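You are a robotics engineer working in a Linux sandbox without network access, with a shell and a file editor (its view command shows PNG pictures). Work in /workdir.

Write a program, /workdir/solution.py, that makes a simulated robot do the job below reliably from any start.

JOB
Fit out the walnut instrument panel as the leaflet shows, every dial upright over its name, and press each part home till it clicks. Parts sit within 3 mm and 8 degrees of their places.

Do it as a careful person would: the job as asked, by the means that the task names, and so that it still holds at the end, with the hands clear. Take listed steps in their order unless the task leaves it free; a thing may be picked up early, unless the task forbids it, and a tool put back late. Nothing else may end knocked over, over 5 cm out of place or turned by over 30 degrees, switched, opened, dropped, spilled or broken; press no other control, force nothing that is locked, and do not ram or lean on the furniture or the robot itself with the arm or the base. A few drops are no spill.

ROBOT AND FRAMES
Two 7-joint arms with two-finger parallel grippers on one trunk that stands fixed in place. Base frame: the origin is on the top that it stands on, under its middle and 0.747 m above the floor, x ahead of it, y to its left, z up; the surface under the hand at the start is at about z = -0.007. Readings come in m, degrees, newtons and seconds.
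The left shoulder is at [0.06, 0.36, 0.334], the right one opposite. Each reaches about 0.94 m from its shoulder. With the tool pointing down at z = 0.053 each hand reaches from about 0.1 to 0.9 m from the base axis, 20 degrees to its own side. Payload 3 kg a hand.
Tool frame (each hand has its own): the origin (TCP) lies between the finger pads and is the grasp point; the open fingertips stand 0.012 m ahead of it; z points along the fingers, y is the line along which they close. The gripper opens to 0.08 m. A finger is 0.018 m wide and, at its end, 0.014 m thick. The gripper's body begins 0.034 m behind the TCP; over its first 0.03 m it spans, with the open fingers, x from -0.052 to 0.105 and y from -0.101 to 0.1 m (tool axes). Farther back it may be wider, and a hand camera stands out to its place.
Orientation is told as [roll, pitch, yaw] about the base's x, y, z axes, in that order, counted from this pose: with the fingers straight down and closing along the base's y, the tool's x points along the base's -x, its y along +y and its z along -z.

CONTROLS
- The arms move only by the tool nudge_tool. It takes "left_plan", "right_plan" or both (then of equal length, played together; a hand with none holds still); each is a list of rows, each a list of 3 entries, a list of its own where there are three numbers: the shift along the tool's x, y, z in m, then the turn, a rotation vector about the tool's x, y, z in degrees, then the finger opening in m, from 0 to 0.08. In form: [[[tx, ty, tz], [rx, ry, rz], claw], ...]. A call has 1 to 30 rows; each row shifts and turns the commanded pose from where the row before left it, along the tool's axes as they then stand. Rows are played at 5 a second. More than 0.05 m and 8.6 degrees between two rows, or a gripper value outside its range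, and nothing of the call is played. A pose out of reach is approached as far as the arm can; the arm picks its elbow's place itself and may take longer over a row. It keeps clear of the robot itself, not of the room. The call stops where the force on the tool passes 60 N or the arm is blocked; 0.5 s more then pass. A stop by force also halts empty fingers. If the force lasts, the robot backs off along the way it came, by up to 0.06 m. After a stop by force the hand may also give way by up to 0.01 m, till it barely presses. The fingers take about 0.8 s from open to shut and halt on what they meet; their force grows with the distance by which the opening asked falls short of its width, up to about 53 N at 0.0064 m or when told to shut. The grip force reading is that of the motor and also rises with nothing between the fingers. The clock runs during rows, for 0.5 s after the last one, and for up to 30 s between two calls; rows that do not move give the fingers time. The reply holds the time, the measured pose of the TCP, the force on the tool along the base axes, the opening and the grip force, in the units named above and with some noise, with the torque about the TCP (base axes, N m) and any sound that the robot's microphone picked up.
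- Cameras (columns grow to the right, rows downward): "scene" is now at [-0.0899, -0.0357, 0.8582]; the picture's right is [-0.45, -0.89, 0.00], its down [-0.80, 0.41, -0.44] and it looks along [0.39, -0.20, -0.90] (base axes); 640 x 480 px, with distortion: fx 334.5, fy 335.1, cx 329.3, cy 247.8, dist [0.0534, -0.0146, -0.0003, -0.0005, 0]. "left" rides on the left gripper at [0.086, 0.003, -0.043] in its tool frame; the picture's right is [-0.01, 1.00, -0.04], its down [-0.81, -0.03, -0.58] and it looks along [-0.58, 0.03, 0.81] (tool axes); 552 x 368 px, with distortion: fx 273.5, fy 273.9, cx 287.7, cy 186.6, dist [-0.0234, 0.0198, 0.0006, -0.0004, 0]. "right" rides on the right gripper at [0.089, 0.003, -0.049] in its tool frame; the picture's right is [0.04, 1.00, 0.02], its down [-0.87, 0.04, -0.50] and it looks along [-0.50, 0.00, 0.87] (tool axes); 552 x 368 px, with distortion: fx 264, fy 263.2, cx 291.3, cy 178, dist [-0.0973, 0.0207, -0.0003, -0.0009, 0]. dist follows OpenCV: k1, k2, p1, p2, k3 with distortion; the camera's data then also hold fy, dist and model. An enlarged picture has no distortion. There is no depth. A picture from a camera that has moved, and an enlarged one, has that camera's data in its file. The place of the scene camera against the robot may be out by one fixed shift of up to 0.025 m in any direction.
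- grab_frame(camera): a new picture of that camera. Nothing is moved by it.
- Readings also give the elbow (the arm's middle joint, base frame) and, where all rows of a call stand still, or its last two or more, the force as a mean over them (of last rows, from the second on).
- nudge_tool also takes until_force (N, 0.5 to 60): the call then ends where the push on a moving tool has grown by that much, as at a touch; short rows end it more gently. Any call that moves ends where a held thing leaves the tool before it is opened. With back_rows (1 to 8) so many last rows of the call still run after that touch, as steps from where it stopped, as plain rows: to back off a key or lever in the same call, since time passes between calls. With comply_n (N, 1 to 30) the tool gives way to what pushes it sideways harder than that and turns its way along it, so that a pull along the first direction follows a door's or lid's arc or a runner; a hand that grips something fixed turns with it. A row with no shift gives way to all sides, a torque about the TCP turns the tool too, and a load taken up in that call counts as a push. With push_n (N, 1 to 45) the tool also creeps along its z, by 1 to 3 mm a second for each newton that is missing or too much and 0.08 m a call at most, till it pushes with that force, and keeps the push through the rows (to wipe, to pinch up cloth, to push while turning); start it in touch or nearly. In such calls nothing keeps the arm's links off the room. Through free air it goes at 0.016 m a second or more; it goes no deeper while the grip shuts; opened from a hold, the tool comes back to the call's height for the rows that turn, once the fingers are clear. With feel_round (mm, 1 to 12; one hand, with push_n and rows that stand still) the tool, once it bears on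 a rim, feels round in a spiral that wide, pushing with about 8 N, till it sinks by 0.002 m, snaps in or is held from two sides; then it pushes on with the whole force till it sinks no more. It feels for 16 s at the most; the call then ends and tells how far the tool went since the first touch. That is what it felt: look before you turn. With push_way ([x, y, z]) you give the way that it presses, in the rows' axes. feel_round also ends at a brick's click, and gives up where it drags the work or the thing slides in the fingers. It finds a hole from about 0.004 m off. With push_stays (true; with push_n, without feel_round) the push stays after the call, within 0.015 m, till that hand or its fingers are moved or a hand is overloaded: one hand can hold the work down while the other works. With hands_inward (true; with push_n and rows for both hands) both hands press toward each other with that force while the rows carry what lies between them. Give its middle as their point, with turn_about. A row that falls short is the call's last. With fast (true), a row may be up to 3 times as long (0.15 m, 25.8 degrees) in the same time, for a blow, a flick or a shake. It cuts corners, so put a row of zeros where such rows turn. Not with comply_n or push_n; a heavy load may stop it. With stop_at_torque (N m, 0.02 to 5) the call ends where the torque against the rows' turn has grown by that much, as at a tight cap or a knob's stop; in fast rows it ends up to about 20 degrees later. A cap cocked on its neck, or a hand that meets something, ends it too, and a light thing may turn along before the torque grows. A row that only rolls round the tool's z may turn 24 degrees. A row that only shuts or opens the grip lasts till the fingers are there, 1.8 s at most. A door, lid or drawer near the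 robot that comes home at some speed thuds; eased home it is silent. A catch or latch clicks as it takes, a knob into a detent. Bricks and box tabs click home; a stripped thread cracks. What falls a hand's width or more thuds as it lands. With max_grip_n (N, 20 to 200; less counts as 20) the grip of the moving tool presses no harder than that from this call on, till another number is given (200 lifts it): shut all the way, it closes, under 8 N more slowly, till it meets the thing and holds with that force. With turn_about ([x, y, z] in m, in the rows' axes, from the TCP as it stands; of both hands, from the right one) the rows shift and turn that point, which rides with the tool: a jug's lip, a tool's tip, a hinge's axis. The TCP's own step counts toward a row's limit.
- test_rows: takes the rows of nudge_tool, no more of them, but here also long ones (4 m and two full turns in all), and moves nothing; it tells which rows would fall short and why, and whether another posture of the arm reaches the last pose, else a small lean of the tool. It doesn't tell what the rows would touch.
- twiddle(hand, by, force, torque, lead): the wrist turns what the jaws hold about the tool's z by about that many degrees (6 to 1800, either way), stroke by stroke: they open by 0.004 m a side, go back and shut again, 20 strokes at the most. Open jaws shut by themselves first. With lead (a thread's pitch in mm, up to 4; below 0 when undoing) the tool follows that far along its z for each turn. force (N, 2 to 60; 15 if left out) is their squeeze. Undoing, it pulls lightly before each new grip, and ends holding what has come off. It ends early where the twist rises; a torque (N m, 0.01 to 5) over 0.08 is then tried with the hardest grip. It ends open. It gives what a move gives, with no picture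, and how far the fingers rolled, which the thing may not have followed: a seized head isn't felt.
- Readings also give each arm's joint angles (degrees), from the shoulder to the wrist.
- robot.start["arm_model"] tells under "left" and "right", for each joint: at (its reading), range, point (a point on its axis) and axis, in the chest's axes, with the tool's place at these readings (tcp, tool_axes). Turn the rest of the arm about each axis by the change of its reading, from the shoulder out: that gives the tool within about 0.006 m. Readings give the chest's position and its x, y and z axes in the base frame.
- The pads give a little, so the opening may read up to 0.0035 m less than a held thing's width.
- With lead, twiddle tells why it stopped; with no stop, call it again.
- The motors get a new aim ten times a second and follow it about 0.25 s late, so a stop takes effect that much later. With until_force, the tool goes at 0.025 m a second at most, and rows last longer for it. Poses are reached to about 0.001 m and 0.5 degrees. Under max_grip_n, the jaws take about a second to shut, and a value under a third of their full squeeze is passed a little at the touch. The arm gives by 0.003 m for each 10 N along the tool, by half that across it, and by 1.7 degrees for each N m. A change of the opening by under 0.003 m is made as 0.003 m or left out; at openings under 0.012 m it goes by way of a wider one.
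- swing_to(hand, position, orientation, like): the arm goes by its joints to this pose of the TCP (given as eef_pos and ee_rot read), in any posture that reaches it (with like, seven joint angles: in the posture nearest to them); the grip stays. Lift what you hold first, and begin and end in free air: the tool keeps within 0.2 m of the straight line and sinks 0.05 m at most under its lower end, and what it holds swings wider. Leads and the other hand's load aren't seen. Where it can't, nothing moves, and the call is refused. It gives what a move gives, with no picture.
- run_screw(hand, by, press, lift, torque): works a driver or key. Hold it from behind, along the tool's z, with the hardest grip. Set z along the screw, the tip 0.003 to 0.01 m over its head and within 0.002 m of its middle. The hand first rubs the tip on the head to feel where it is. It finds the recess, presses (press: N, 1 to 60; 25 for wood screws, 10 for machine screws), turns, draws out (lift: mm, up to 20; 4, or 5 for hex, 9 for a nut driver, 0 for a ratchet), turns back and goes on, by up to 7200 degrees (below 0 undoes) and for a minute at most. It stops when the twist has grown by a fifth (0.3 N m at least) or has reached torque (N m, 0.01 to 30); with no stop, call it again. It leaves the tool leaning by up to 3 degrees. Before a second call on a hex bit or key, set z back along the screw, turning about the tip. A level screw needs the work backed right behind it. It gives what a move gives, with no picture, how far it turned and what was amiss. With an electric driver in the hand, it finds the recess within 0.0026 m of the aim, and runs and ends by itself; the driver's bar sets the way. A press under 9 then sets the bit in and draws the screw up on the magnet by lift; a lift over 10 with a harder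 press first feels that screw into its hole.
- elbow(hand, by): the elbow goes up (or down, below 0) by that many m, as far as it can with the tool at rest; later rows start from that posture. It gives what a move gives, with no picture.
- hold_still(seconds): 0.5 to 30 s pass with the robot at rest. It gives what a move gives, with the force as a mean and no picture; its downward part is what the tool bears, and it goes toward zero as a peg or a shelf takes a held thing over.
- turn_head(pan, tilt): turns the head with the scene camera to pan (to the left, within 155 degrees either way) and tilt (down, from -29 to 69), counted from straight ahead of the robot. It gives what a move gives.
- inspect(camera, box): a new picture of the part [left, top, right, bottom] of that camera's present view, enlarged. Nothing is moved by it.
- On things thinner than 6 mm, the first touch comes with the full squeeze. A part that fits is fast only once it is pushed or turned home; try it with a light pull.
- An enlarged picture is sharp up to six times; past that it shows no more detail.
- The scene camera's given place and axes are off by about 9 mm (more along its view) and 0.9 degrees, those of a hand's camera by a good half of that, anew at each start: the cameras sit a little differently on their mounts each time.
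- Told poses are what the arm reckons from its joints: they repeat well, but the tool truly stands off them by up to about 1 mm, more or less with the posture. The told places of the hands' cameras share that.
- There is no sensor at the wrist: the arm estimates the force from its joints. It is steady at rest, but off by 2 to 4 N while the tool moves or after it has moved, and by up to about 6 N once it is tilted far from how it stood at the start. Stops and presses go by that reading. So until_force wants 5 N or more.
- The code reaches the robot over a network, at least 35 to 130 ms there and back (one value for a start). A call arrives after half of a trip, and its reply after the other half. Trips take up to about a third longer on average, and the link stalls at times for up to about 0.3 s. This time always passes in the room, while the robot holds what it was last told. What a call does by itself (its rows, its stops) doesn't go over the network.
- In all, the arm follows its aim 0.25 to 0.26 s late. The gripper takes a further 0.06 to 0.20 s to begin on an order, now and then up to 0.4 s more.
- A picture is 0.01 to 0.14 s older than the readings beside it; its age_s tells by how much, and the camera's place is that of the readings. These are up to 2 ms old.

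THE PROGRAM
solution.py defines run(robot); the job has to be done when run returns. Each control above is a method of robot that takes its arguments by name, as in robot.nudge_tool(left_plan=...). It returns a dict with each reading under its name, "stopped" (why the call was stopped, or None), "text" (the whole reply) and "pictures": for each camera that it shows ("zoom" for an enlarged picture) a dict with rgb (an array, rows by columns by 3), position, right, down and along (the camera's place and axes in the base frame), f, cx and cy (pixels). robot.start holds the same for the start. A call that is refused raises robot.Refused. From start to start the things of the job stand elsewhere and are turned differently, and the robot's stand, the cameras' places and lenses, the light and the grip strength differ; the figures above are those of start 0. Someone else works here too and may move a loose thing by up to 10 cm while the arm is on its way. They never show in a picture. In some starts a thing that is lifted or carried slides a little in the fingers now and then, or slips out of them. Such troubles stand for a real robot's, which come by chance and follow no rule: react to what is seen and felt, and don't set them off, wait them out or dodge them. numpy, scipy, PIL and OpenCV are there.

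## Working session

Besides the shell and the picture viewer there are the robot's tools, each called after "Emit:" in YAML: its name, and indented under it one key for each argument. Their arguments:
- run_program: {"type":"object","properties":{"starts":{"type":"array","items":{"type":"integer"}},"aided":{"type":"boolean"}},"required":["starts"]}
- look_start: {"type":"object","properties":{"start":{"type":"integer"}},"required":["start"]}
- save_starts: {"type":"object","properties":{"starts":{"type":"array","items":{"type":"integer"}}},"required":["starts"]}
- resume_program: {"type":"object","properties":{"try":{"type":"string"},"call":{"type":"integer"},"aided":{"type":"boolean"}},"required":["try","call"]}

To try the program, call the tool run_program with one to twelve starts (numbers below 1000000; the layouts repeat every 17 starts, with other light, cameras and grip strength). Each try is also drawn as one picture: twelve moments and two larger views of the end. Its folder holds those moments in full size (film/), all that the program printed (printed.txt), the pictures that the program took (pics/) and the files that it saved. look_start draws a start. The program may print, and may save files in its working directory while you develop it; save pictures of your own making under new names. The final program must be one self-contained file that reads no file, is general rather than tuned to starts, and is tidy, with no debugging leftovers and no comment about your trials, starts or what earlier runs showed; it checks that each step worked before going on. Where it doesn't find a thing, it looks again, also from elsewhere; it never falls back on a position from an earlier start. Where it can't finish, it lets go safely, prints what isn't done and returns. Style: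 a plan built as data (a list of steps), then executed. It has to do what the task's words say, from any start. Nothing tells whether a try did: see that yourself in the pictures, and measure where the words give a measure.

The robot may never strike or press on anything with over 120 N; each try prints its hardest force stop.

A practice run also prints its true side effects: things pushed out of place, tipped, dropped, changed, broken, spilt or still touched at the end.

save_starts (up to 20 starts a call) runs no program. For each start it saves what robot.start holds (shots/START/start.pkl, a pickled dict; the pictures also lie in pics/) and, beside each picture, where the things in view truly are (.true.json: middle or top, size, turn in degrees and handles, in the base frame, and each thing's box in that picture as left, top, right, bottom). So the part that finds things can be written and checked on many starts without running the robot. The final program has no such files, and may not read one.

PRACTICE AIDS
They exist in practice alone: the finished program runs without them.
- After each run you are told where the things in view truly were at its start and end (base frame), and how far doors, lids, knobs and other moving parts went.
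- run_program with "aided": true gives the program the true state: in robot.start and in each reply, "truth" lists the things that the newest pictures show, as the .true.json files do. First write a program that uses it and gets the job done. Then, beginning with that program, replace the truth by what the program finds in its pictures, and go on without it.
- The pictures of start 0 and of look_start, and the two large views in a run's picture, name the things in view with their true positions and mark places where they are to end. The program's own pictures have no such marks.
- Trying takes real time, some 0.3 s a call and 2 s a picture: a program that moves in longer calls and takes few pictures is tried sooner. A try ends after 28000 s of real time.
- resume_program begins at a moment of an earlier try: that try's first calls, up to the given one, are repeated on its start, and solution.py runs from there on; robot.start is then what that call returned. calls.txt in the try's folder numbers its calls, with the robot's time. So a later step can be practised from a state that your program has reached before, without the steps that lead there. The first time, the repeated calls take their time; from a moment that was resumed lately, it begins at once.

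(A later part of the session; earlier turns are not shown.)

```bash
cd /workdir && wc -l dev/src/*.py && cat runs/022_start2/log.txt | head -150
```

```text
   78 dev/src/00_head.py
  125 dev/src/05_shapes.py
  159 dev/src/10_view.py
   77 dev/src/15_limb.py
  124 dev/src/20_arms.py
  113 dev/src/30_panel.py
   71 dev/src/32_fit.py
  153 dev/src/33_search.py
   58 dev/src/35_stereo.py
  130 dev/src/40_room.py
  173 dev/src/50_plan.py
  119 dev/src/60_place.py
  167 dev/src/70_job.py
   27 dev/src/90_run.py
 1574 total
   4.0 r n17 [309.1 -430.2 699.9] [0 18 0] e[-0.9 -0.2 -0.1] F[1 -2 0] w80.1/0   {"right joints allow a turn about the tool's z of": [140.0, -360.0]}
   9.3 l n16 [309.5 429.3 699.4] [-0 18 -0] e[-0.5 -0.7 -0.6] F[-2 0 -2] w80.1/0   {"left joints allow a turn about the tool's z of": [360.0, -250.0]}
   13.8 l n12 [240.9 313.3 445.1] [-41 42 -0] e[0.5 0.6 -0.1] F[1 0 -1] w80.1/0   {"left joints allow a turn about the tool's z of": [290.0, -180.0]}
   elbow off 0.08 [ 14.8 -41.    9.3 138.7  -9.2 121.4 -23.1]
   16.9 l n11 [254.1 244.2 445.7] [4 42 0] e[0.4 0.2 0.5] F[-2 -1 -2] w80.1/0   {"left joints allow a turn about the tool's z of": [310.0, -200.0]}
   19.3 l n7 [322.3 248.8 450.4] [4 34 0] e[-0.2 0.0 -0.3] F[-2 -1 -1] w80.1/0   {"left joints allow a turn about the tool's z of": [310.0, -200.0]}
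   21.8 l n8 [315.6 342.2 450.8] [3 34 -0] e[-0.4 0.2 0.1] F[-2 -1 0] w80.1/0   {"left joints allow a turn about the tool's z of": [300.0, -210.0]}
   24.4 l n8 [413.8 348.6 467.6] [4 18 -0] e[0.4 -0.2 0.8] F[-2 0 0] w80.1/0   {"left joints allow a turn about the tool's z of": [290.0, -190.0]}
   26.9 l n8 [420.0 255.5 466.6] [4 18 -0] e[0.1 -0.1 -0.2] F[-0 -1 -0] w80.1/0   {"left joints allow a turn about the tool's z of": [230.0, -180.0]}
   29.3 l n7 [504.8 261.8 476.9] [4 10 0] e[0.8 0.3 -0.2] F[-1 0 1] w80.1/0   {"left joints allow a turn about the tool's z of": [220.0, -110.0]}
   31.8 l n8 [497.3 355.0 477.5] [4 10 0] e[-0.2 0.3 0.4] F[-1 -3 0] w80.1/0   {"left joints allow a turn about the tool's z of": [220.0, -120.0]}
   35.6 l n14 [352.7 5.2 426.9] [3 22 0] e[0.4 -0.4 -0.3] F[-1 0 -1] w80.1/0   {"left joints allow a turn about the tool's z of": [250.0, -80.0]}
   38.9 l n12 [284.7 9.0 412.8] [-47 10 -0] e[0.6 0.1 -0.1] F[0 1 0] w80.1/0   {"left joints allow a turn about the tool's z of": [220.0, -150.0]}
   42.3 l n13 [272.2 -60.2 426.9] [-108 22 0] e[0.6 -0.2 -0.3] F[-1 -1 -2] w80.1/0   {"left joints allow a turn about the tool's z of": [170.0, -160.0]}
   46.9 l n19 [310.2 430.0 699.9] [0 18 0] e[0.2 0.0 -0.1] F[-0 -1 -0] w80.1/0   {"left joints allow a turn about the tool's z of": [360.0, -250.0]}
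   50.0 r n12 [292.7 -334.2 448.3] [4 42 -0] e[0.0 -0.5 0.1] F[2 -1 2] w80.1/0   {"right joints allow a turn about the tool's z of": [210.0, -300.0]}
   52.5 r n8 [286.6 -240.8 447.8] [4 42 -0] e[0.5 -0.4 -0.4] F[0 -2 2] w80.1/0   {"right joints allow a turn about the tool's z of": [200.0, -310.0]}
   54.9 r n7 [354.8 -235.4 453.9] [4 34 0] e[0.3 0.2 0.4] F[2 -4 3] w80.1/0   {"right joints allow a turn about the tool's z of": [110.0, -310.0]}
   57.5 r n8 [360.6 -328.8 453.5] [4 34 -0] e[-0.5 0.1 -0.0] F[1 1 1] w80.1/0   {"right joints allow a turn about the tool's z of": [210.0, -300.0]}
   60.0 r n8 [457.9 -322.0 469.0] [4 18 0] e[0.1 0.1 -0.0] F[-0 0 1] w80.1/0   {"right joints allow a turn about the tool's z of": [120.0, -220.0]}
   62.6 r n8 [451.6 -229.1 469.1] [4 18 0] e[0.4 -0.2 0.1] F[0 -2 1] w80.1/0   {"right joints allow a turn about the tool's z of": [110.0, -230.0]}
   65.0 r n7 [535.0 -223.2 479.3] [4 10 -0] e[-0.1 -0.2 0.3] F[1 -1 0] w80.1/0   {"right joints allow a turn about the tool's z of": [100.0, -220.0]}
   67.6 r n8 [541.1 -316.8 478.8] [4 10 -0] e[-0.5 -0.5 -0.2] F[1 -0 2] w80.1/0   {"right joints allow a turn about the tool's z of": [110.0, -210.0]}
   71.4 r n14 [350.9 1.5 429.8] [-2 22 0] e[0.8 0.6 0.2] F[1 -1 1] w80.1/0   {"right joints allow a turn about the tool's z of": [70.0, -250.0]}
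   74.7 r n12 [279.4 -5.5 415.1] [47 10 0] e[0.3 0.7 0.4] F[1 -1 3] w80.1/0   {"right joints allow a turn about the tool's z of": [150.0, -220.0]}
   78.1 r n13 [268.8 58.6 429.9] [108 22 0] e[0.6 0.2 0.3] F[1 -1 -0] w80.1/0   {"right joints allow a turn about the tool's z of": [160.0, -170.0]}
adjust 0.02 {'left': 38, 'right': 38} [303.7 14.1 61.8] -87.52 0.9257 ['[3.5 2.8 2.1 -3.7 -4.8 5.1]', '[-0.9 -2.3 -1.4 -1.1 -0.1 6.2]']
adjust 0.012 {'left': 38, 'right': 38} [303.8 14.0 61.4] -87.46 0.9211 ['[3.6 2.4 4.5 -3.7 -4.7 4.1]', '[-1.9 -2.3 0.6 -0.1 1.8 5.6]']
adjust 0.006 {'left': 109, 'right': 122} [303.8 14.1 62.2] -87.32 0.9318 ['[3.5 2.7 -0.7 -5.4 -3.7 1.0]', '[-1.9 -4.3 -5.6 -6.9 3.4 3.7]']
adjust 0.002 {'left': 111, 'right': 130} [303.8 14.1 62.0] -87.33 0.9322 ['[3.3 2.3 -0.9 -6.3 -3.3 1.1]', '[-1.7 -4.3 -5.6 -6.9 3.0 3.7]']
furnished 46963 0
   106.7 r n11 [265.1 40.8 168.7] [128 8 0] e[-0.2 0.3 0.1] F[-1 -1 1] w80.1/0   {"right joints allow a turn about the tool's z of": [170.0, -150.0]}
   110.8 r n15 [333.0 87.8 159.8] [58 35 -0] e[0.6 0.4 -0.1] F[1 1 3] w80.1/0   {"right joints allow a turn about the tool's z of": [120.0, -250.0]}
   114.5 r n14 [325.9 15.1 168.0] [-1 8 0] e[-0.4 0.2 -0.6] F[0 -2 2] w80.1/0   {"right joints allow a turn about the tool's z of": [70.0, -250.0]}
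   119.3 r n19 [308.5 -429.9 699.4] [0 18 0] e[-1.5 0.1 -0.6] F[-0 -0 0] w80.1/0   {"right joints allow a turn about the tool's z of": [140.0, -360.0]}
   124.6 l n23 [267.2 -19.1 166.0] [-126 8 0] e[-0.6 0.1 -0.9] F[-1 -1 0] w80.1/0   {"left joints allow a turn about the tool's z of": [150.0, -170.0]}
   128.7 l n15 [339.2 -58.0 157.3] [-57 35 0] e[-0.2 0.2 0.2] F[-1 -1 -1] w80.1/0   {"left joints allow a turn about the tool's z of": [250.0, -120.0]}
   132.4 l n14 [328.7 16.9 166.9] [3 8 -0] e[-0.3 -0.7 0.0] F[0 -2 -1] w80.1/0   {"left joints allow a turn about the tool's z of": [250.0, -70.0]}
adjust 0.004 {'left': 167, 'right': 184} [303.9 14.4 62.3] -87.31 0.9326 ['[3.8 3.6 -1.0 -3.7 -3.6 0.8]', '[-1.9 -3.4 -5.3 -5.6 4.0 3.4]']
adjust 0.0015 {'left': 165, 'right': 187} [303.9 14.4 62.3] -87.31 0.9325 ['[3.8 3.6 -1.0 -3.7 -3.6 0.9]', '[-1.9 -3.4 -5.3 -5.6 4.0 3.4]']
furnished 46963 21
== fuel gauge (-152, 46) left direct cost 1.9 grip [45 23 0] spin 0 from [317 434 34] width 53.9
  take
   149.4 l n15 [316.2 433.3 82.1] [-15 23 0] e[-0.8 -0.3 1.1] F[-0 -2 -2] w65.0/0   {"left joints allow a turn about the tool's z of": [190.0, -130.0]}
   measure take [0.7 0.1 0.0] [-0.0 -0.0 0.0] share 0.82
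   dial turn 0.5 agreement 0.59
   152.4 l n10 [317.7 433.6 38.9] [-15 23 -0] e[0.0 -0.1 0.9] F[-0 1 -1] w65.0/0 {'until_force': 8.0}  {"left joints allow a turn about the tool's z of": [200.0, -180.0]}
   154.1 l n1 [317.7 433.5 38.9] [-15 23 -0] e[0.0 -0.1 0.4] F[-0 0 -1] w52.8/40   {"left joints allow a turn about the tool's z of": [200.0, -180.0]}
  insert
   157.4 l n13 [339.8 157.1 122.0] [-42 23 0] e[-0.4 -0.8 -0.7] F[1 -0 -1] w52.8/41   {"left joints allow a turn about the tool's z of": [200.0, -120.0]}
  check_hold
   measure check_hold [0.1 -0.2 -0.1] [-0.0 -0.5 -0.0] share 0.81
   dial turn -0.0 agreement 0.57
   158.7 l n2 [340.3 158.1 112.2] [-42 23 -0] e[0.1 0.2 -0.5] F[1 -0 -2] w52.8/41   {"left joints allow a turn about the tool's z of": [200.0, -120.0]}
   159.5 l n1 [340.2 157.9 107.9] [-42 23 -0] e[0.0 -0.0 0.2] F[0 -2 -2] w52.8/40   {"left joints allow a turn about the tool's z of": [200.0, -120.0]}
   161.7 l n8 [340.1 157.9 78.5] [-42 23 0] e[-0.1 -0.0 -0.3] F[0 1 -2] w52.8/41 {'until_force': 8.0}  {"left joints allow a turn about the tool's z of": [210.0, -120.0]}
  let_go
   163.0 l n1 [340.1 157.9 78.5] [-42 23 0] e[-0.0 -0.0 -0.2] F[-0 0 -0] w59.8/0   {"left joints allow a turn about the tool's z of": [210.0, -120.0]}
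   164.3 l n3 [340.2 157.9 101.1] [-42 23 0] e[0.1 -0.0 0.5] F[-2 -2 -1] w59.8/0   {"left joints allow a turn about the tool's z of": [210.0, -120.0]}
  press
   165.5 l n1 [340.2 157.8 100.9] [-42 23 0] e[0.0 -0.1 0.1] F[-2 -2 -1] w35.6/0   {"left joints allow a turn about the tool's z of": [210.0, -120.0]}
   166.6 l n2 [337.2 160.2 93.7] [-42 23 -0] e[-0.3 -0.2 -0.5] F[1 -1 0] w35.6/0   {"left joints allow a turn about the tool's z of": [210.0, -120.0]}
   168.0 l n4 [337.8 160.2 87.9] [-42 23 -0] e[0.3 -0.2 5.7] F[0 -1 0] w35.9/0 {'until_force': 8.0} stopped in row 4 (left hand): the force on the tool changed by as much as was asked; the commanded pose now li {"left joints allow a turn about the tool's z of": [210.0, -120.0]}
   169.2 l n3 [338.0 160.3 87.6] [-42 23 -0] e[0.8 -0.4 3.9] F[-3 -0 12] w35.9/0   {"left joints allow a turn about the tool's z of": [210.0, -120.0]}
   170.4 l n3 [337.4 160.3 86.6] [-42 23 0] e[-0.0 -0.5 3.2] F[-5 4 23] w35.6/0   {"left joints allow a turn about the tool's z of": [210.0, -120.0], 'heard': 'snap'}
   171.7 l n3 [338.0 160.4 102.2] [-43 23 0] e[-0.9 1.5 -6.9] F[-1 0 -1] w35.6/0   {"left joints allow a turn about the tool's z of": [200.0, -120.0]}
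   test_rows: no right
   test_rows: no right
   test_rows: no right
!! TROUBLE no hand can bring the oil gauge to its seat
```

```bash
cd /workdir && cat dev/src/00_head.py dev/src/05_shapes.py dev/src/10_view.py dev/src/15_limb.py
```

```text
"""Fits out the walnut instrument panel in the order of the leaflet."""

import itertools
from dataclasses import dataclass

import cv2
import numpy as np
from scipy import ndimage
from scipy.optimize import least_squares, linear_sum_assignment
from scipy.spatial import cKDTree
from scipy.spatial.transform import Rotation, Slerp

MM = 0.001
UP = np.array([0.0, 0.0, 1.0])
HANDS = ("left", "right")
SIDE = {"left": 1, "right": -1}
FINGERS_DOWN = np.diag([-1.0, 1.0, -1.0])


class Trouble(Exception):
    """Something did not go as it should; the message says what."""


def turn_z(degrees):
    c, s = np.cos(np.radians(degrees)), np.sin(np.radians(degrees))
    return np.array([[c, -s, 0], [s, c, 0], [0, 0, 1]])


def turn_about(vector):
    return Rotation.from_rotvec(vector).as_matrix()


def tool_axes(yaw=0.0, pitch=0.0, roll=0.0):
    return Rotation.from_euler("xyz", [roll, pitch, yaw], degrees=True).as_matrix() @ FINGERS_DOWN


def tool_angles(axes):
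    """Yaw, pitch and roll."""
    return Rotation.from_matrix(axes @ FINGERS_DOWN).as_euler("xyz", degrees=True)[::-1]


def raised(pose, height):
    return pose[0] + height * UP, pose[1]


def moved(points, pose):
    return pose[0] + points @ pose[1].T


def composed(outer, inner):
    return moved(inner[0], outer), outer[1] @ inner[1]


def inverted(pose):
    return -pose[0] @ pose[1], pose[1].T


def spun(pose, degrees):
    return pose[0], pose[1] @ turn_z(degrees)


def apart(first, second):
    """The distance as seen from above."""
    return np.linalg.norm((first - second)[..., :2], axis=-1)


def bearing(vector):
    return np.degrees(np.arctan2(vector[..., 1], vector[..., 0]))


def wrap(degrees, period=360.0):
    return (degrees + period / 2) % period - period / 2


def unit(vectors):
    return vectors / np.maximum(np.linalg.norm(vectors, axis=-1, keepdims=True), 1e-12)


# ---------------------------------------------------------------- the kit
# Measures of the kit are nominal millimetres; all of them share one scale, which is measured.
# A part's own origin is the middle of its top; z points up and y to the top of its dial.

CHROME, BLACK, WHITE, CREAM = (150, 150, 150), (50, 50, 52), (205, 205, 195), (215, 212, 180)
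RED, ORANGE, YELLOW, GREEN, BLUE = (195, 52, 55), (215, 110, 45), (200, 170, 45), (55, 145, 65), (55, 105, 200)
MAT, WOOD = (80, 100, 82), (165, 135, 88)
DIAL_FACE = -1.2


@dataclass(eq=False)
class Piece:
    """A convex solid given by points on it, or a flat patch given by its corners in order."""
    points: np.ndarray
    colour: tuple
    flat: bool = False


def arc(radius, height, first=0.0, last=350.0, count=36):
    angles = np.radians(np.linspace(first, last, count))
    return np.column_stack([radius * np.cos(angles), radius * np.sin(angles), np.full(count, height)])


def corners(width, length, height, middle=0.0):
    return np.array([[x * width / 2, middle + y * length / 2, height] for x, y in ((1, 1), (-1, 1), (-1, -1), (1, -1))])


def lathed(colour, *rings):
    return Piece(np.vstack([arc(*ring) for ring in rings]), colour)


def boxed(colour, *levels):
    return Piece(np.vstack([corners(*level) for level in levels]), colour)


def stroke(colour, angle, inner, outer, width):
    """A radial line on a dial."""
    return Piece(corners(width, outer - inner, DIAL_FACE, (inner + outer) / 2) @ turn_z(angle - 90).T, colour)


@dataclass(eq=False)
class Kind:
    """How a part looks and how it is handled. The pieces go from the bottom up."""
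    name: str
    pieces: list
    radius: float               # half its width between the fingers
    length: float               # from its top to its foot
    stands: float               # its top over the table, as it is laid out
    seated: float               # its top over the panel, once it is home
    held: float                 # how far below its top the fingertips reach
    symmetry: float = 0.0       # the turn after which it looks the same; 0 for a round part
    mouth: float = 0.0          # how far over the panel its seat begins
    tint: tuple = None          # the colour that tells it from its like, and how far up its face that shows
    ground: tuple = MAT
    cues: tuple = ("shade",)    # what it is known by, beside its edges

    @property
    def points(self):
        return np.vstack([piece.points for piece in self.pieces])

    @property
    def left_to_press(self):
        """How far short of home the fingers can bring it before they would meet the panel."""
        return max(self.held + 1.2 - self.seated, 0)

    @property
    def head(self):
        """The pieces that show when its stem is in a hole."""
        return [piece for piece in self.pieces if piece.points[:, 2].min() > self.mouth - self.seated - 12]


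def dial(name, length, marks, **looks):
    case = [lathed((85, 80, 40), (26, -10), (26, 3 - length), (24, -length)),
            lathed((70, 80, 70), (29, -10), (29, -2), (27.8, 0)), lathed(CHROME, (27.8, 0)), lathed(BLACK, (25, 0))]
    return Kind(name, [*case, *marks, lathed(CHROME, (3, DIAL_FACE))], 29, length, length, 10, 11, 360, **looks)


def gauge(name, length, colour):
    band = Piece(np.vstack([arc(18, DIAL_FACE, 15, 165, 21), arc(12.2, DIAL_FACE, 165, 15, 21)]), colour, flat=True)
    ticks = [stroke(WHITE, angle, 18.8, 22.5, 0.8) for angle in range(15, 166, 15)]
    word = stroke((130, 130, 125), 270, 7.3, 12.7, min(23, 5.5 * len(name)))
    return dial(f"{name} gauge", length, [band, *ticks, word], tint=(colour, 15), cues=("shade", "cast"))


def clock(length):
    ticks = [stroke(BLACK, angle, 18.8 if angle % 90 else 16.8, 22.5, 0.8) for angle in range(0, 360, 30)]
    hands = [stroke(BLACK, 30, 0, 18.3, 1.2), stroke(BLACK, 145, 0, 12, 1.2)]
    word = stroke((160, 158, 138), 270, 7.6, 12.4, 23)
    return dial("clock", length, [lathed(CREAM, (24.2, DIAL_FACE)), *ticks, *hands, word])


def jewel(name, colour):
    pieces = [lathed(BLACK, (5.5, -14), (5.5, -32.6), (4.3, -34)), lathed(CHROME, (9, -14), (9, -10.3)),
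              lathed(colour, (8.4, -10), (8.4, -4.2), (7.4, -2), (5.5, -0.6), (3, 0))]
    return Kind(f"{name} jewel", pieces, 9, 34, 42, 14, 12.5, tint=(colour, 0), ground=WOOD, cues=("cast",))


def rocker(name, colour, **looks):
    pieces = [boxed(BLACK, (18, 28, -13), (18, 28, -31.5), (15, 25, -33)),
              boxed(BLACK, (21, 32, -13), (23, 34, -12), (23, 34, -5), (21, 32, -4)),
              boxed(colour, (16, 26, -4), (16, 26, 0)),
              *(boxed(WHITE, (9, 1.4, -0.5, middle)) for middle in (-9.6, 9.6))]
    return Kind(f"{name} rocker", pieces, 11.5, 33, 33, 13, 13, 180, **looks)


def block(name, width, length, height):
    return Kind(f"{name} block", [boxed(WOOD, (width, length, 0))], length / 2, height, height, 0, 0, 180)


FERRULE = Kind("choke ferrule", [lathed(CHROME, (7, -8.8), (7, -25.6), (6, -26.8)), lathed(CHROME, (11, -8.8), (11, -0.4)),
                                 lathed(CHROME, (10.5, 0)), lathed(BLACK, (3.25, 0))], 11, 26.8, 49, 8.8, 7.3, ground=WOOD)
PULL = Kind("choke pull", [lathed(CHROME, (3, -16), (3, -47), (2, -48)), lathed(CREAM, (7, -16), (11, -11), (11, -2.5), (9, -0.3)),
                           lathed(CREAM, (9, -0.3))], 11, 48, 56, 24.8, 14, mouth=8.8, ground=WOOD)
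KNOB = Kind("knob", [lathed(BLACK, (12.8, -17.8), (12.8, -2)), lathed(CHROME, (11.7, -1.7), (6, -0.3))],
            13, 17.8, 17.8, 20, 14, mouth=14)
FUEL, OIL, CLOCK, WATER, VOLTS = (gauge("fuel", 40, YELLOW), gauge("oil", 48, GREEN), clock(56),
                                  gauge("water", 44, BLUE), gauge("volts", 52, RED))
GREEN_JEWEL, BLACK_ROCKER = jewel("green", GREEN), rocker("black", (75, 75, 78))
JEWELS = [GREEN_JEWEL, jewel("red", RED), jewel("blue", BLUE), jewel("yellow", YELLOW), jewel("orange", ORANGE), GREEN_JEWEL]
JEWEL_BLOCK, CHOKE_BLOCK = block("jewel", 130, 80, 28), block("choke", 80, 40, 40)
BLOCK_HOLES = {JEWEL_BLOCK: [(-45, 20, 0), (0, 20, 0), (45, 20, 0)], CHOKE_BLOCK: [(20, 0, 0)]}
BLOCK_HOLDS = {JEWEL_BLOCK: JEWELS, CHOKE_BLOCK: [FERRULE, PULL]}
ROCKERS = [BLACK_ROCKER, rocker("red", (150, 55, 62), tint=(RED, 0), cues=("shade", "cast")), BLACK_ROCKER, BLACK_ROCKER]


# ---------------------------------------------------------------- pictures

def look_up(image, pixels):
    """Bilinear samples of an image at an array of (column, row) places."""
    flat = np.clip(pixels.reshape(-1, 2), -1e4, 1e4).astype(np.float32)
    padded = np.vstack([flat, np.zeros((512 - len(flat) % 512, 2), np.float32)]).reshape(-1, 512, 2)
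    values = cv2.remap(image, padded, None, cv2.INTER_LINEAR, borderMode=cv2.BORDER_REPLICATE)
    return values.reshape(-1, *image.shape[2:])[:len(flat)].reshape(pixels.shape[:-1] + image.shape[2:])


class Lens:
    """A hand camera at one pose. `mount` is the measured error of its told place (shift, turn)."""

    def __init__(self, picture, mount):
        self.told_position = np.array(picture["position"], float)
        told = np.column_stack([picture["right"], picture["down"], picture["along"]])
        self.told_axes = Rotation.from_matrix(told).as_matrix()
        self.focal = np.array([picture["f"], picture.get("fy", picture["f"])])
        self.middle = np.array([picture["cx"], picture["cy"]])
        self.distortion = np.array(picture.get("dist", np.zeros(5)), float)
        self.size = np.array(picture["rgb"].shape[1::-1])
        self.correct(mount)

    def correct(self, mount):
        self.position = self.told_position + self.told_axes @ mount[:3]
        self.axes = self.told_axes @ turn_about(mount[3:])

    def distort(self, plain):
        k1, k2, p1, p2, k3 = self.distortion
        x, y = plain[..., 0], plain[..., 1]
        r2 = np.minimum(x * x + y * y, 2.5)
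        gain = 1 + r2 * (k1 + r2 * (k2 + r2 * k3))
        return np.stack([x * gain + 2 * p1 * x * y + p2 * (r2 + 2 * x * x),
                         y * gain + 2 * p2 * x * y + p1 * (r2 + 2 * y * y)], -1)

    def project(self, points):
        local = (points - self.position) @ self.axes
        plain = local[..., :2] / np.maximum(local[..., 2:], 1e-4)
        return (self.distort(plain) if self.distortion.any() else plain) * self.focal + self.middle

    def rays(self, pixels):
        """Directions through pixels, scaled to one metre along the camera's axis."""
        seen = (pixels - self.middle) / self.focal
        plain = seen
        for _ in range(12 if self.distortion.any() else 0):
            plain = plain + seen - self.distort(plain)
        return np.concatenate([plain, np.ones_like(plain[..., :1])], -1) @ self.axes.T

    def on_level(self, pixels, height):
        rays = self.rays(pixels)
        return self.position + rays * (height - self.position[2]) / rays[..., 2:]

    def pixel_size(self, point):
        return float((point - self.position) @ self.axes[:, 2] / self.focal[0])


class View(Lens):
    """A picture together with its camera and the state of the hand that took it."""

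    def __init__(self, picture, mount, hand, tool, opening):
        super().__init__(picture, mount)
        self.rgb, self.hand, self.tool, self.opening = picture["rgb"], hand, tool, opening

    def past_fingers(self, directions):
        position, axes = self.tool
        eye, rays = (self.position - position) @ axes, directions @ axes
        crossing = eye + rays * (eye[0] - 0.01) / np.maximum(-rays[..., :1], 1e-6)
        return (crossing[..., 2] > 0.017) | (np.abs(crossing[..., 1]) < 0.38 * self.opening - 0.003)

    def frames(self, points, margin=3):
        pixels = self.project(points)
        return ((pixels > margin) & (pixels < self.size - 1 - margin)).all(-1)

    def shows(self, points, margin=3):
        between = np.abs((points - self.tool[0]) @ self.tool[1][:, 1]) < self.opening / 2
        return self.frames(points, margin) & (between | self.past_fingers(points - self.position))

    def smooth(self, blur):
        return cv2.GaussianBlur(self.rgb.astype(np.float32), (0, 0), blur)

    def colours(self, points, blur=0.5):
        return look_up(self.smooth(blur), self.project(points))


def circle(radius, height=0.0, count=48):
    """An outline: rows of a point and the direction of the line there."""
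    angle = np.linspace(0, 2 * np.pi, count, endpoint=False)
    c, s, zero = np.cos(angle), np.sin(angle), np.zeros(count)
    return np.column_stack([radius * c, radius * s, zero + height, -s, c, zero])


def rectangle(width, length, height=0.0, count=12):
    along = np.linspace(-0.38, 0.38, count)
    rows = [[t * width, side * length, height, 1, 0, 0] for side in (-0.5, 0.5) for t in along]
    rows += [[side * width, t * length, height, 0, 1, 0] for side in (-0.5, 0.5) for t in along]
    return np.array(rows)


def placed(outline, origin, axes, scale):
    """An outline given in nominal millimetres, set into the room."""
    return np.hstack([origin + outline[:, :3] @ axes.T * scale * MM, outline[:, 3:] @ axes.T])


class Edges:
    """Finds outlines in a view by the steps of colour along them."""

    def __init__(self, view, blur=1.0):
        self.view = view
        self.image = view.smooth(blur)

    def drawn(self, outline):
        """The pixels of an outline and their normals."""
        pixels = self.view.project(outline[..., :3])
        along = unit(self.view.project(outline[..., :3] + 1e-4 * outline[..., 3:]) - pixels)
        return pixels, along[..., ::-1] * [1, -1]

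    def strength(self, pixels, normals):
        step = look_up(self.image, pixels + normals) - look_up(self.image, pixels - normals)
        return np.linalg.norm(step, axis=-1)

    def support(self, pixels, normals):
        """How well a line lies on edges, from 0 to 1."""
        power = self.strength(pixels, normals) ** 2
        return (power / (power + 12.0 ** 2)).mean(-1)

    def slide(self, outline, reach):
        """The shift in pixels that lays the outline best on edges, and how well it lies (0 to 1)."""
        pixels, normals = self.drawn(outline)
        steps = np.arange(-np.ceil(reach), np.ceil(reach) + 1)
        shifts = np.stack(np.meshgrid(steps, steps), -1).reshape(-1, 1, 2)
        scores = self.support(pixels + shifts, normals)
        return shifts[scores.argmax(), 0], float(scores.max())

    def nearest(self, pixels, normals, reach):
        """Per point: how far along its normal the nearest clear edge lies, and a weight for it."""
        steps = np.arange(-reach, reach + 0.01, 0.5)
        profile = self.strength(pixels[:, None] + steps[:, None] * normals[:, None], normals[:, None])
        left, mid, right = profile[:, :-4], profile[:, 2:-2], profile[:, 4:]
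        peaks = (mid >= profile[:, 1:-3]) & (mid > profile[:, 3:-1]) & (2 * mid > left + right)
        merit = peaks * mid ** 2 / (mid ** 2 + 12.0 ** 2) * np.exp(-(steps[2:-2] / reach) ** 2)
        at = np.arange(len(pixels)), merit.argmax(1)
        bend = np.maximum(2 * mid[at] - left[at] - right[at], 1e-6)
        return steps[2:-2][at[1]] + np.clip((right[at] - left[at]) / (2 * bend), -0.5, 0.5), merit[at]

    def centre(self, outline, middle, reach):
        """The pixel at which the middle of a closed outline is seen, and the share of it found."""
        shift, _ = self.slide(outline, reach)
        pixels, normals = self.drawn(outline)
        normals = normals * np.sign(((pixels - pixels.mean(0)) * normals).sum(1))[:, None]
        offsets, weights = self.nearest(pixels + shift, normals, 3.5)
        design = np.column_stack([normals, np.ones(len(normals))])
        fit = np.zeros(3)
        for spread in (1.5, 0.8, 0.5, 0.5):
            trust = np.sqrt(weights) / (1 + ((offsets - design @ fit) / spread) ** 2)
            fit = np.linalg.lstsq(design * trust[:, None], offsets * trust, rcond=1e-2)[0]
        share = np.mean((weights > 0.2) & (np.abs(offsets - design @ fit) < 0.8))
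        return self.view.project(middle) + shift + fit[:2], float(share)


# ---------------------------------------------------------------- kinematics

class Limb:
    """One arm's geometry: the posture with the elbow up in which it reaches a pose of the tool."""

    def __init__(self, model, chest):
        points = np.array(model["point"]) + chest
        self.joint_axes = unit(np.array(model["axis"]))
        self.at, self.limits = np.array(model["at"]), np.array(model["range"])
        self.shoulder = points[0]
        self.upper, self.fore = np.linalg.norm(points[3] - points[0]), np.linalg.norm(points[4] - points[3])
        self.upper_skew = np.arccos(abs(self.joint_axes[2] @ unit(points[3] - points[0])))
        self.fore_skew = np.arccos(abs(self.joint_axes[4] @ unit(points[4] - points[3])))
        tool = np.array(model["tool_axes"])
        wrist = (points[4] - chest - model["tcp"]) @ tool
        self.length, self.offset = -wrist[2], np.hypot(*wrist[:2])
        self.tool_x = tool[:, 0]
        lines = self.lines(points[3], points[4], unit(tool[:, :2] @ wrist[:2]), tool[:, 2])
        self.signs = np.sign(np.sum(lines * self.joint_axes[1:], -1))[:, None]

    def lines(self, elbow, wrist, outward, along):
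        """The directions of joints two to seven in a posture."""
        upper, fore = unit(elbow - self.shoulder), unit(elbow - wrist)
        hinge = unit(np.cross(upper, wrist - elbow))
        upper = upper * np.cos(self.upper_skew) - np.cross(hinge, upper) * np.sin(self.upper_skew)
        fore = fore * np.cos(self.fore_skew) + np.cross(hinge, fore) * np.sin(self.fore_skew)
        second = unit(np.cross(UP, upper) + 1e-3 * hinge)
        return np.array([second * np.sign(second @ hinge), upper, hinge, fore, np.cross(along, outward), along])

    def joints_for(self, lines, tool_x):
        wanted = np.vstack([lines * self.signs, tool_x])
        known = np.vstack([self.joint_axes, self.tool_x])
        turns = []
        for index in range(7):
            axis, now, then = known[index], known[index + 1], wanted[index]
            turns.append(np.arctan2(np.cross(now, then) @ axis, now @ then))
            known = known @ turn_about(axis * turns[-1]).T
        middle = self.limits.mean(1)
        return middle + wrap(self.at + np.degrees(turns) - middle)

    def flange(self, pose):
        return pose[0] - self.length * pose[1][:, 2]

    def drawn_in(self, pose, radius):
        """The pose shifted till the flange is no farther than this from the shoulder."""
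        out = (self.flange(pose) - self.shoulder) * [1, 1, 0]
        return pose[0] + unit(out) * min(np.linalg.norm(out), radius) - out, pose[1]

    def posture(self, pose):
        """The elbow, the wrist and the joint angles, or None where the pose is out of easy reach."""
        axes = pose[1]
        swivel = np.radians(np.arange(0, 360, 2.0))[:, None]
        outward = np.cos(swivel) * axes[:, 0] + np.sin(swivel) * axes[:, 1]
        wrist = self.flange(pose) + self.offset * outward
        span = np.linalg.norm(self.shoulder - wrist, axis=1, keepdims=True)
        back = (self.shoulder - wrist) / span
        corner = np.arccos(np.clip((span ** 2 + self.fore ** 2 - self.upper ** 2) / (2 * span * self.fore), -1, 1))
        flat, steep = np.sum(back * outward, 1, keepdims=True), -back @ axes[:, 2:]
        cosine = np.cos(corner + self.fore_skew) / np.hypot(flat, steep)
        rise = np.arctan2(steep, flat) + np.arccos(np.clip(cosine, -1, 1))
        fore = np.cos(rise) * outward - np.sin(rise) * axes[:, 2]
        aside = unit(fore - back * np.sum(fore * back, 1, keepdims=True))
        elbow = wrist + self.fore * (np.cos(corner) * back + np.sin(corner) * aside)
        upright = np.sum(aside * unit(UP - back * back[:, 2:]), 1)
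        usable = (np.abs(cosine) < 1) & (span > 0.226) & (span < self.upper + self.fore - 0.012) & (flat > 0)
        merit = np.where(usable[:, 0], upright, -1)
        best = merit.argmax()
        if merit[best] < 0.85:
            return None
        lines = self.lines(elbow[best], wrist[best], outward[best], axes[:, 2])
        return elbow[best], wrist[best], self.joints_for(lines, axes[:, 0])

    def slack(self, joints):
        """How far each joint is from its nearer stop, in degrees."""
        return np.minimum(joints - self.limits[:, 0], self.limits[:, 1] - joints)
```

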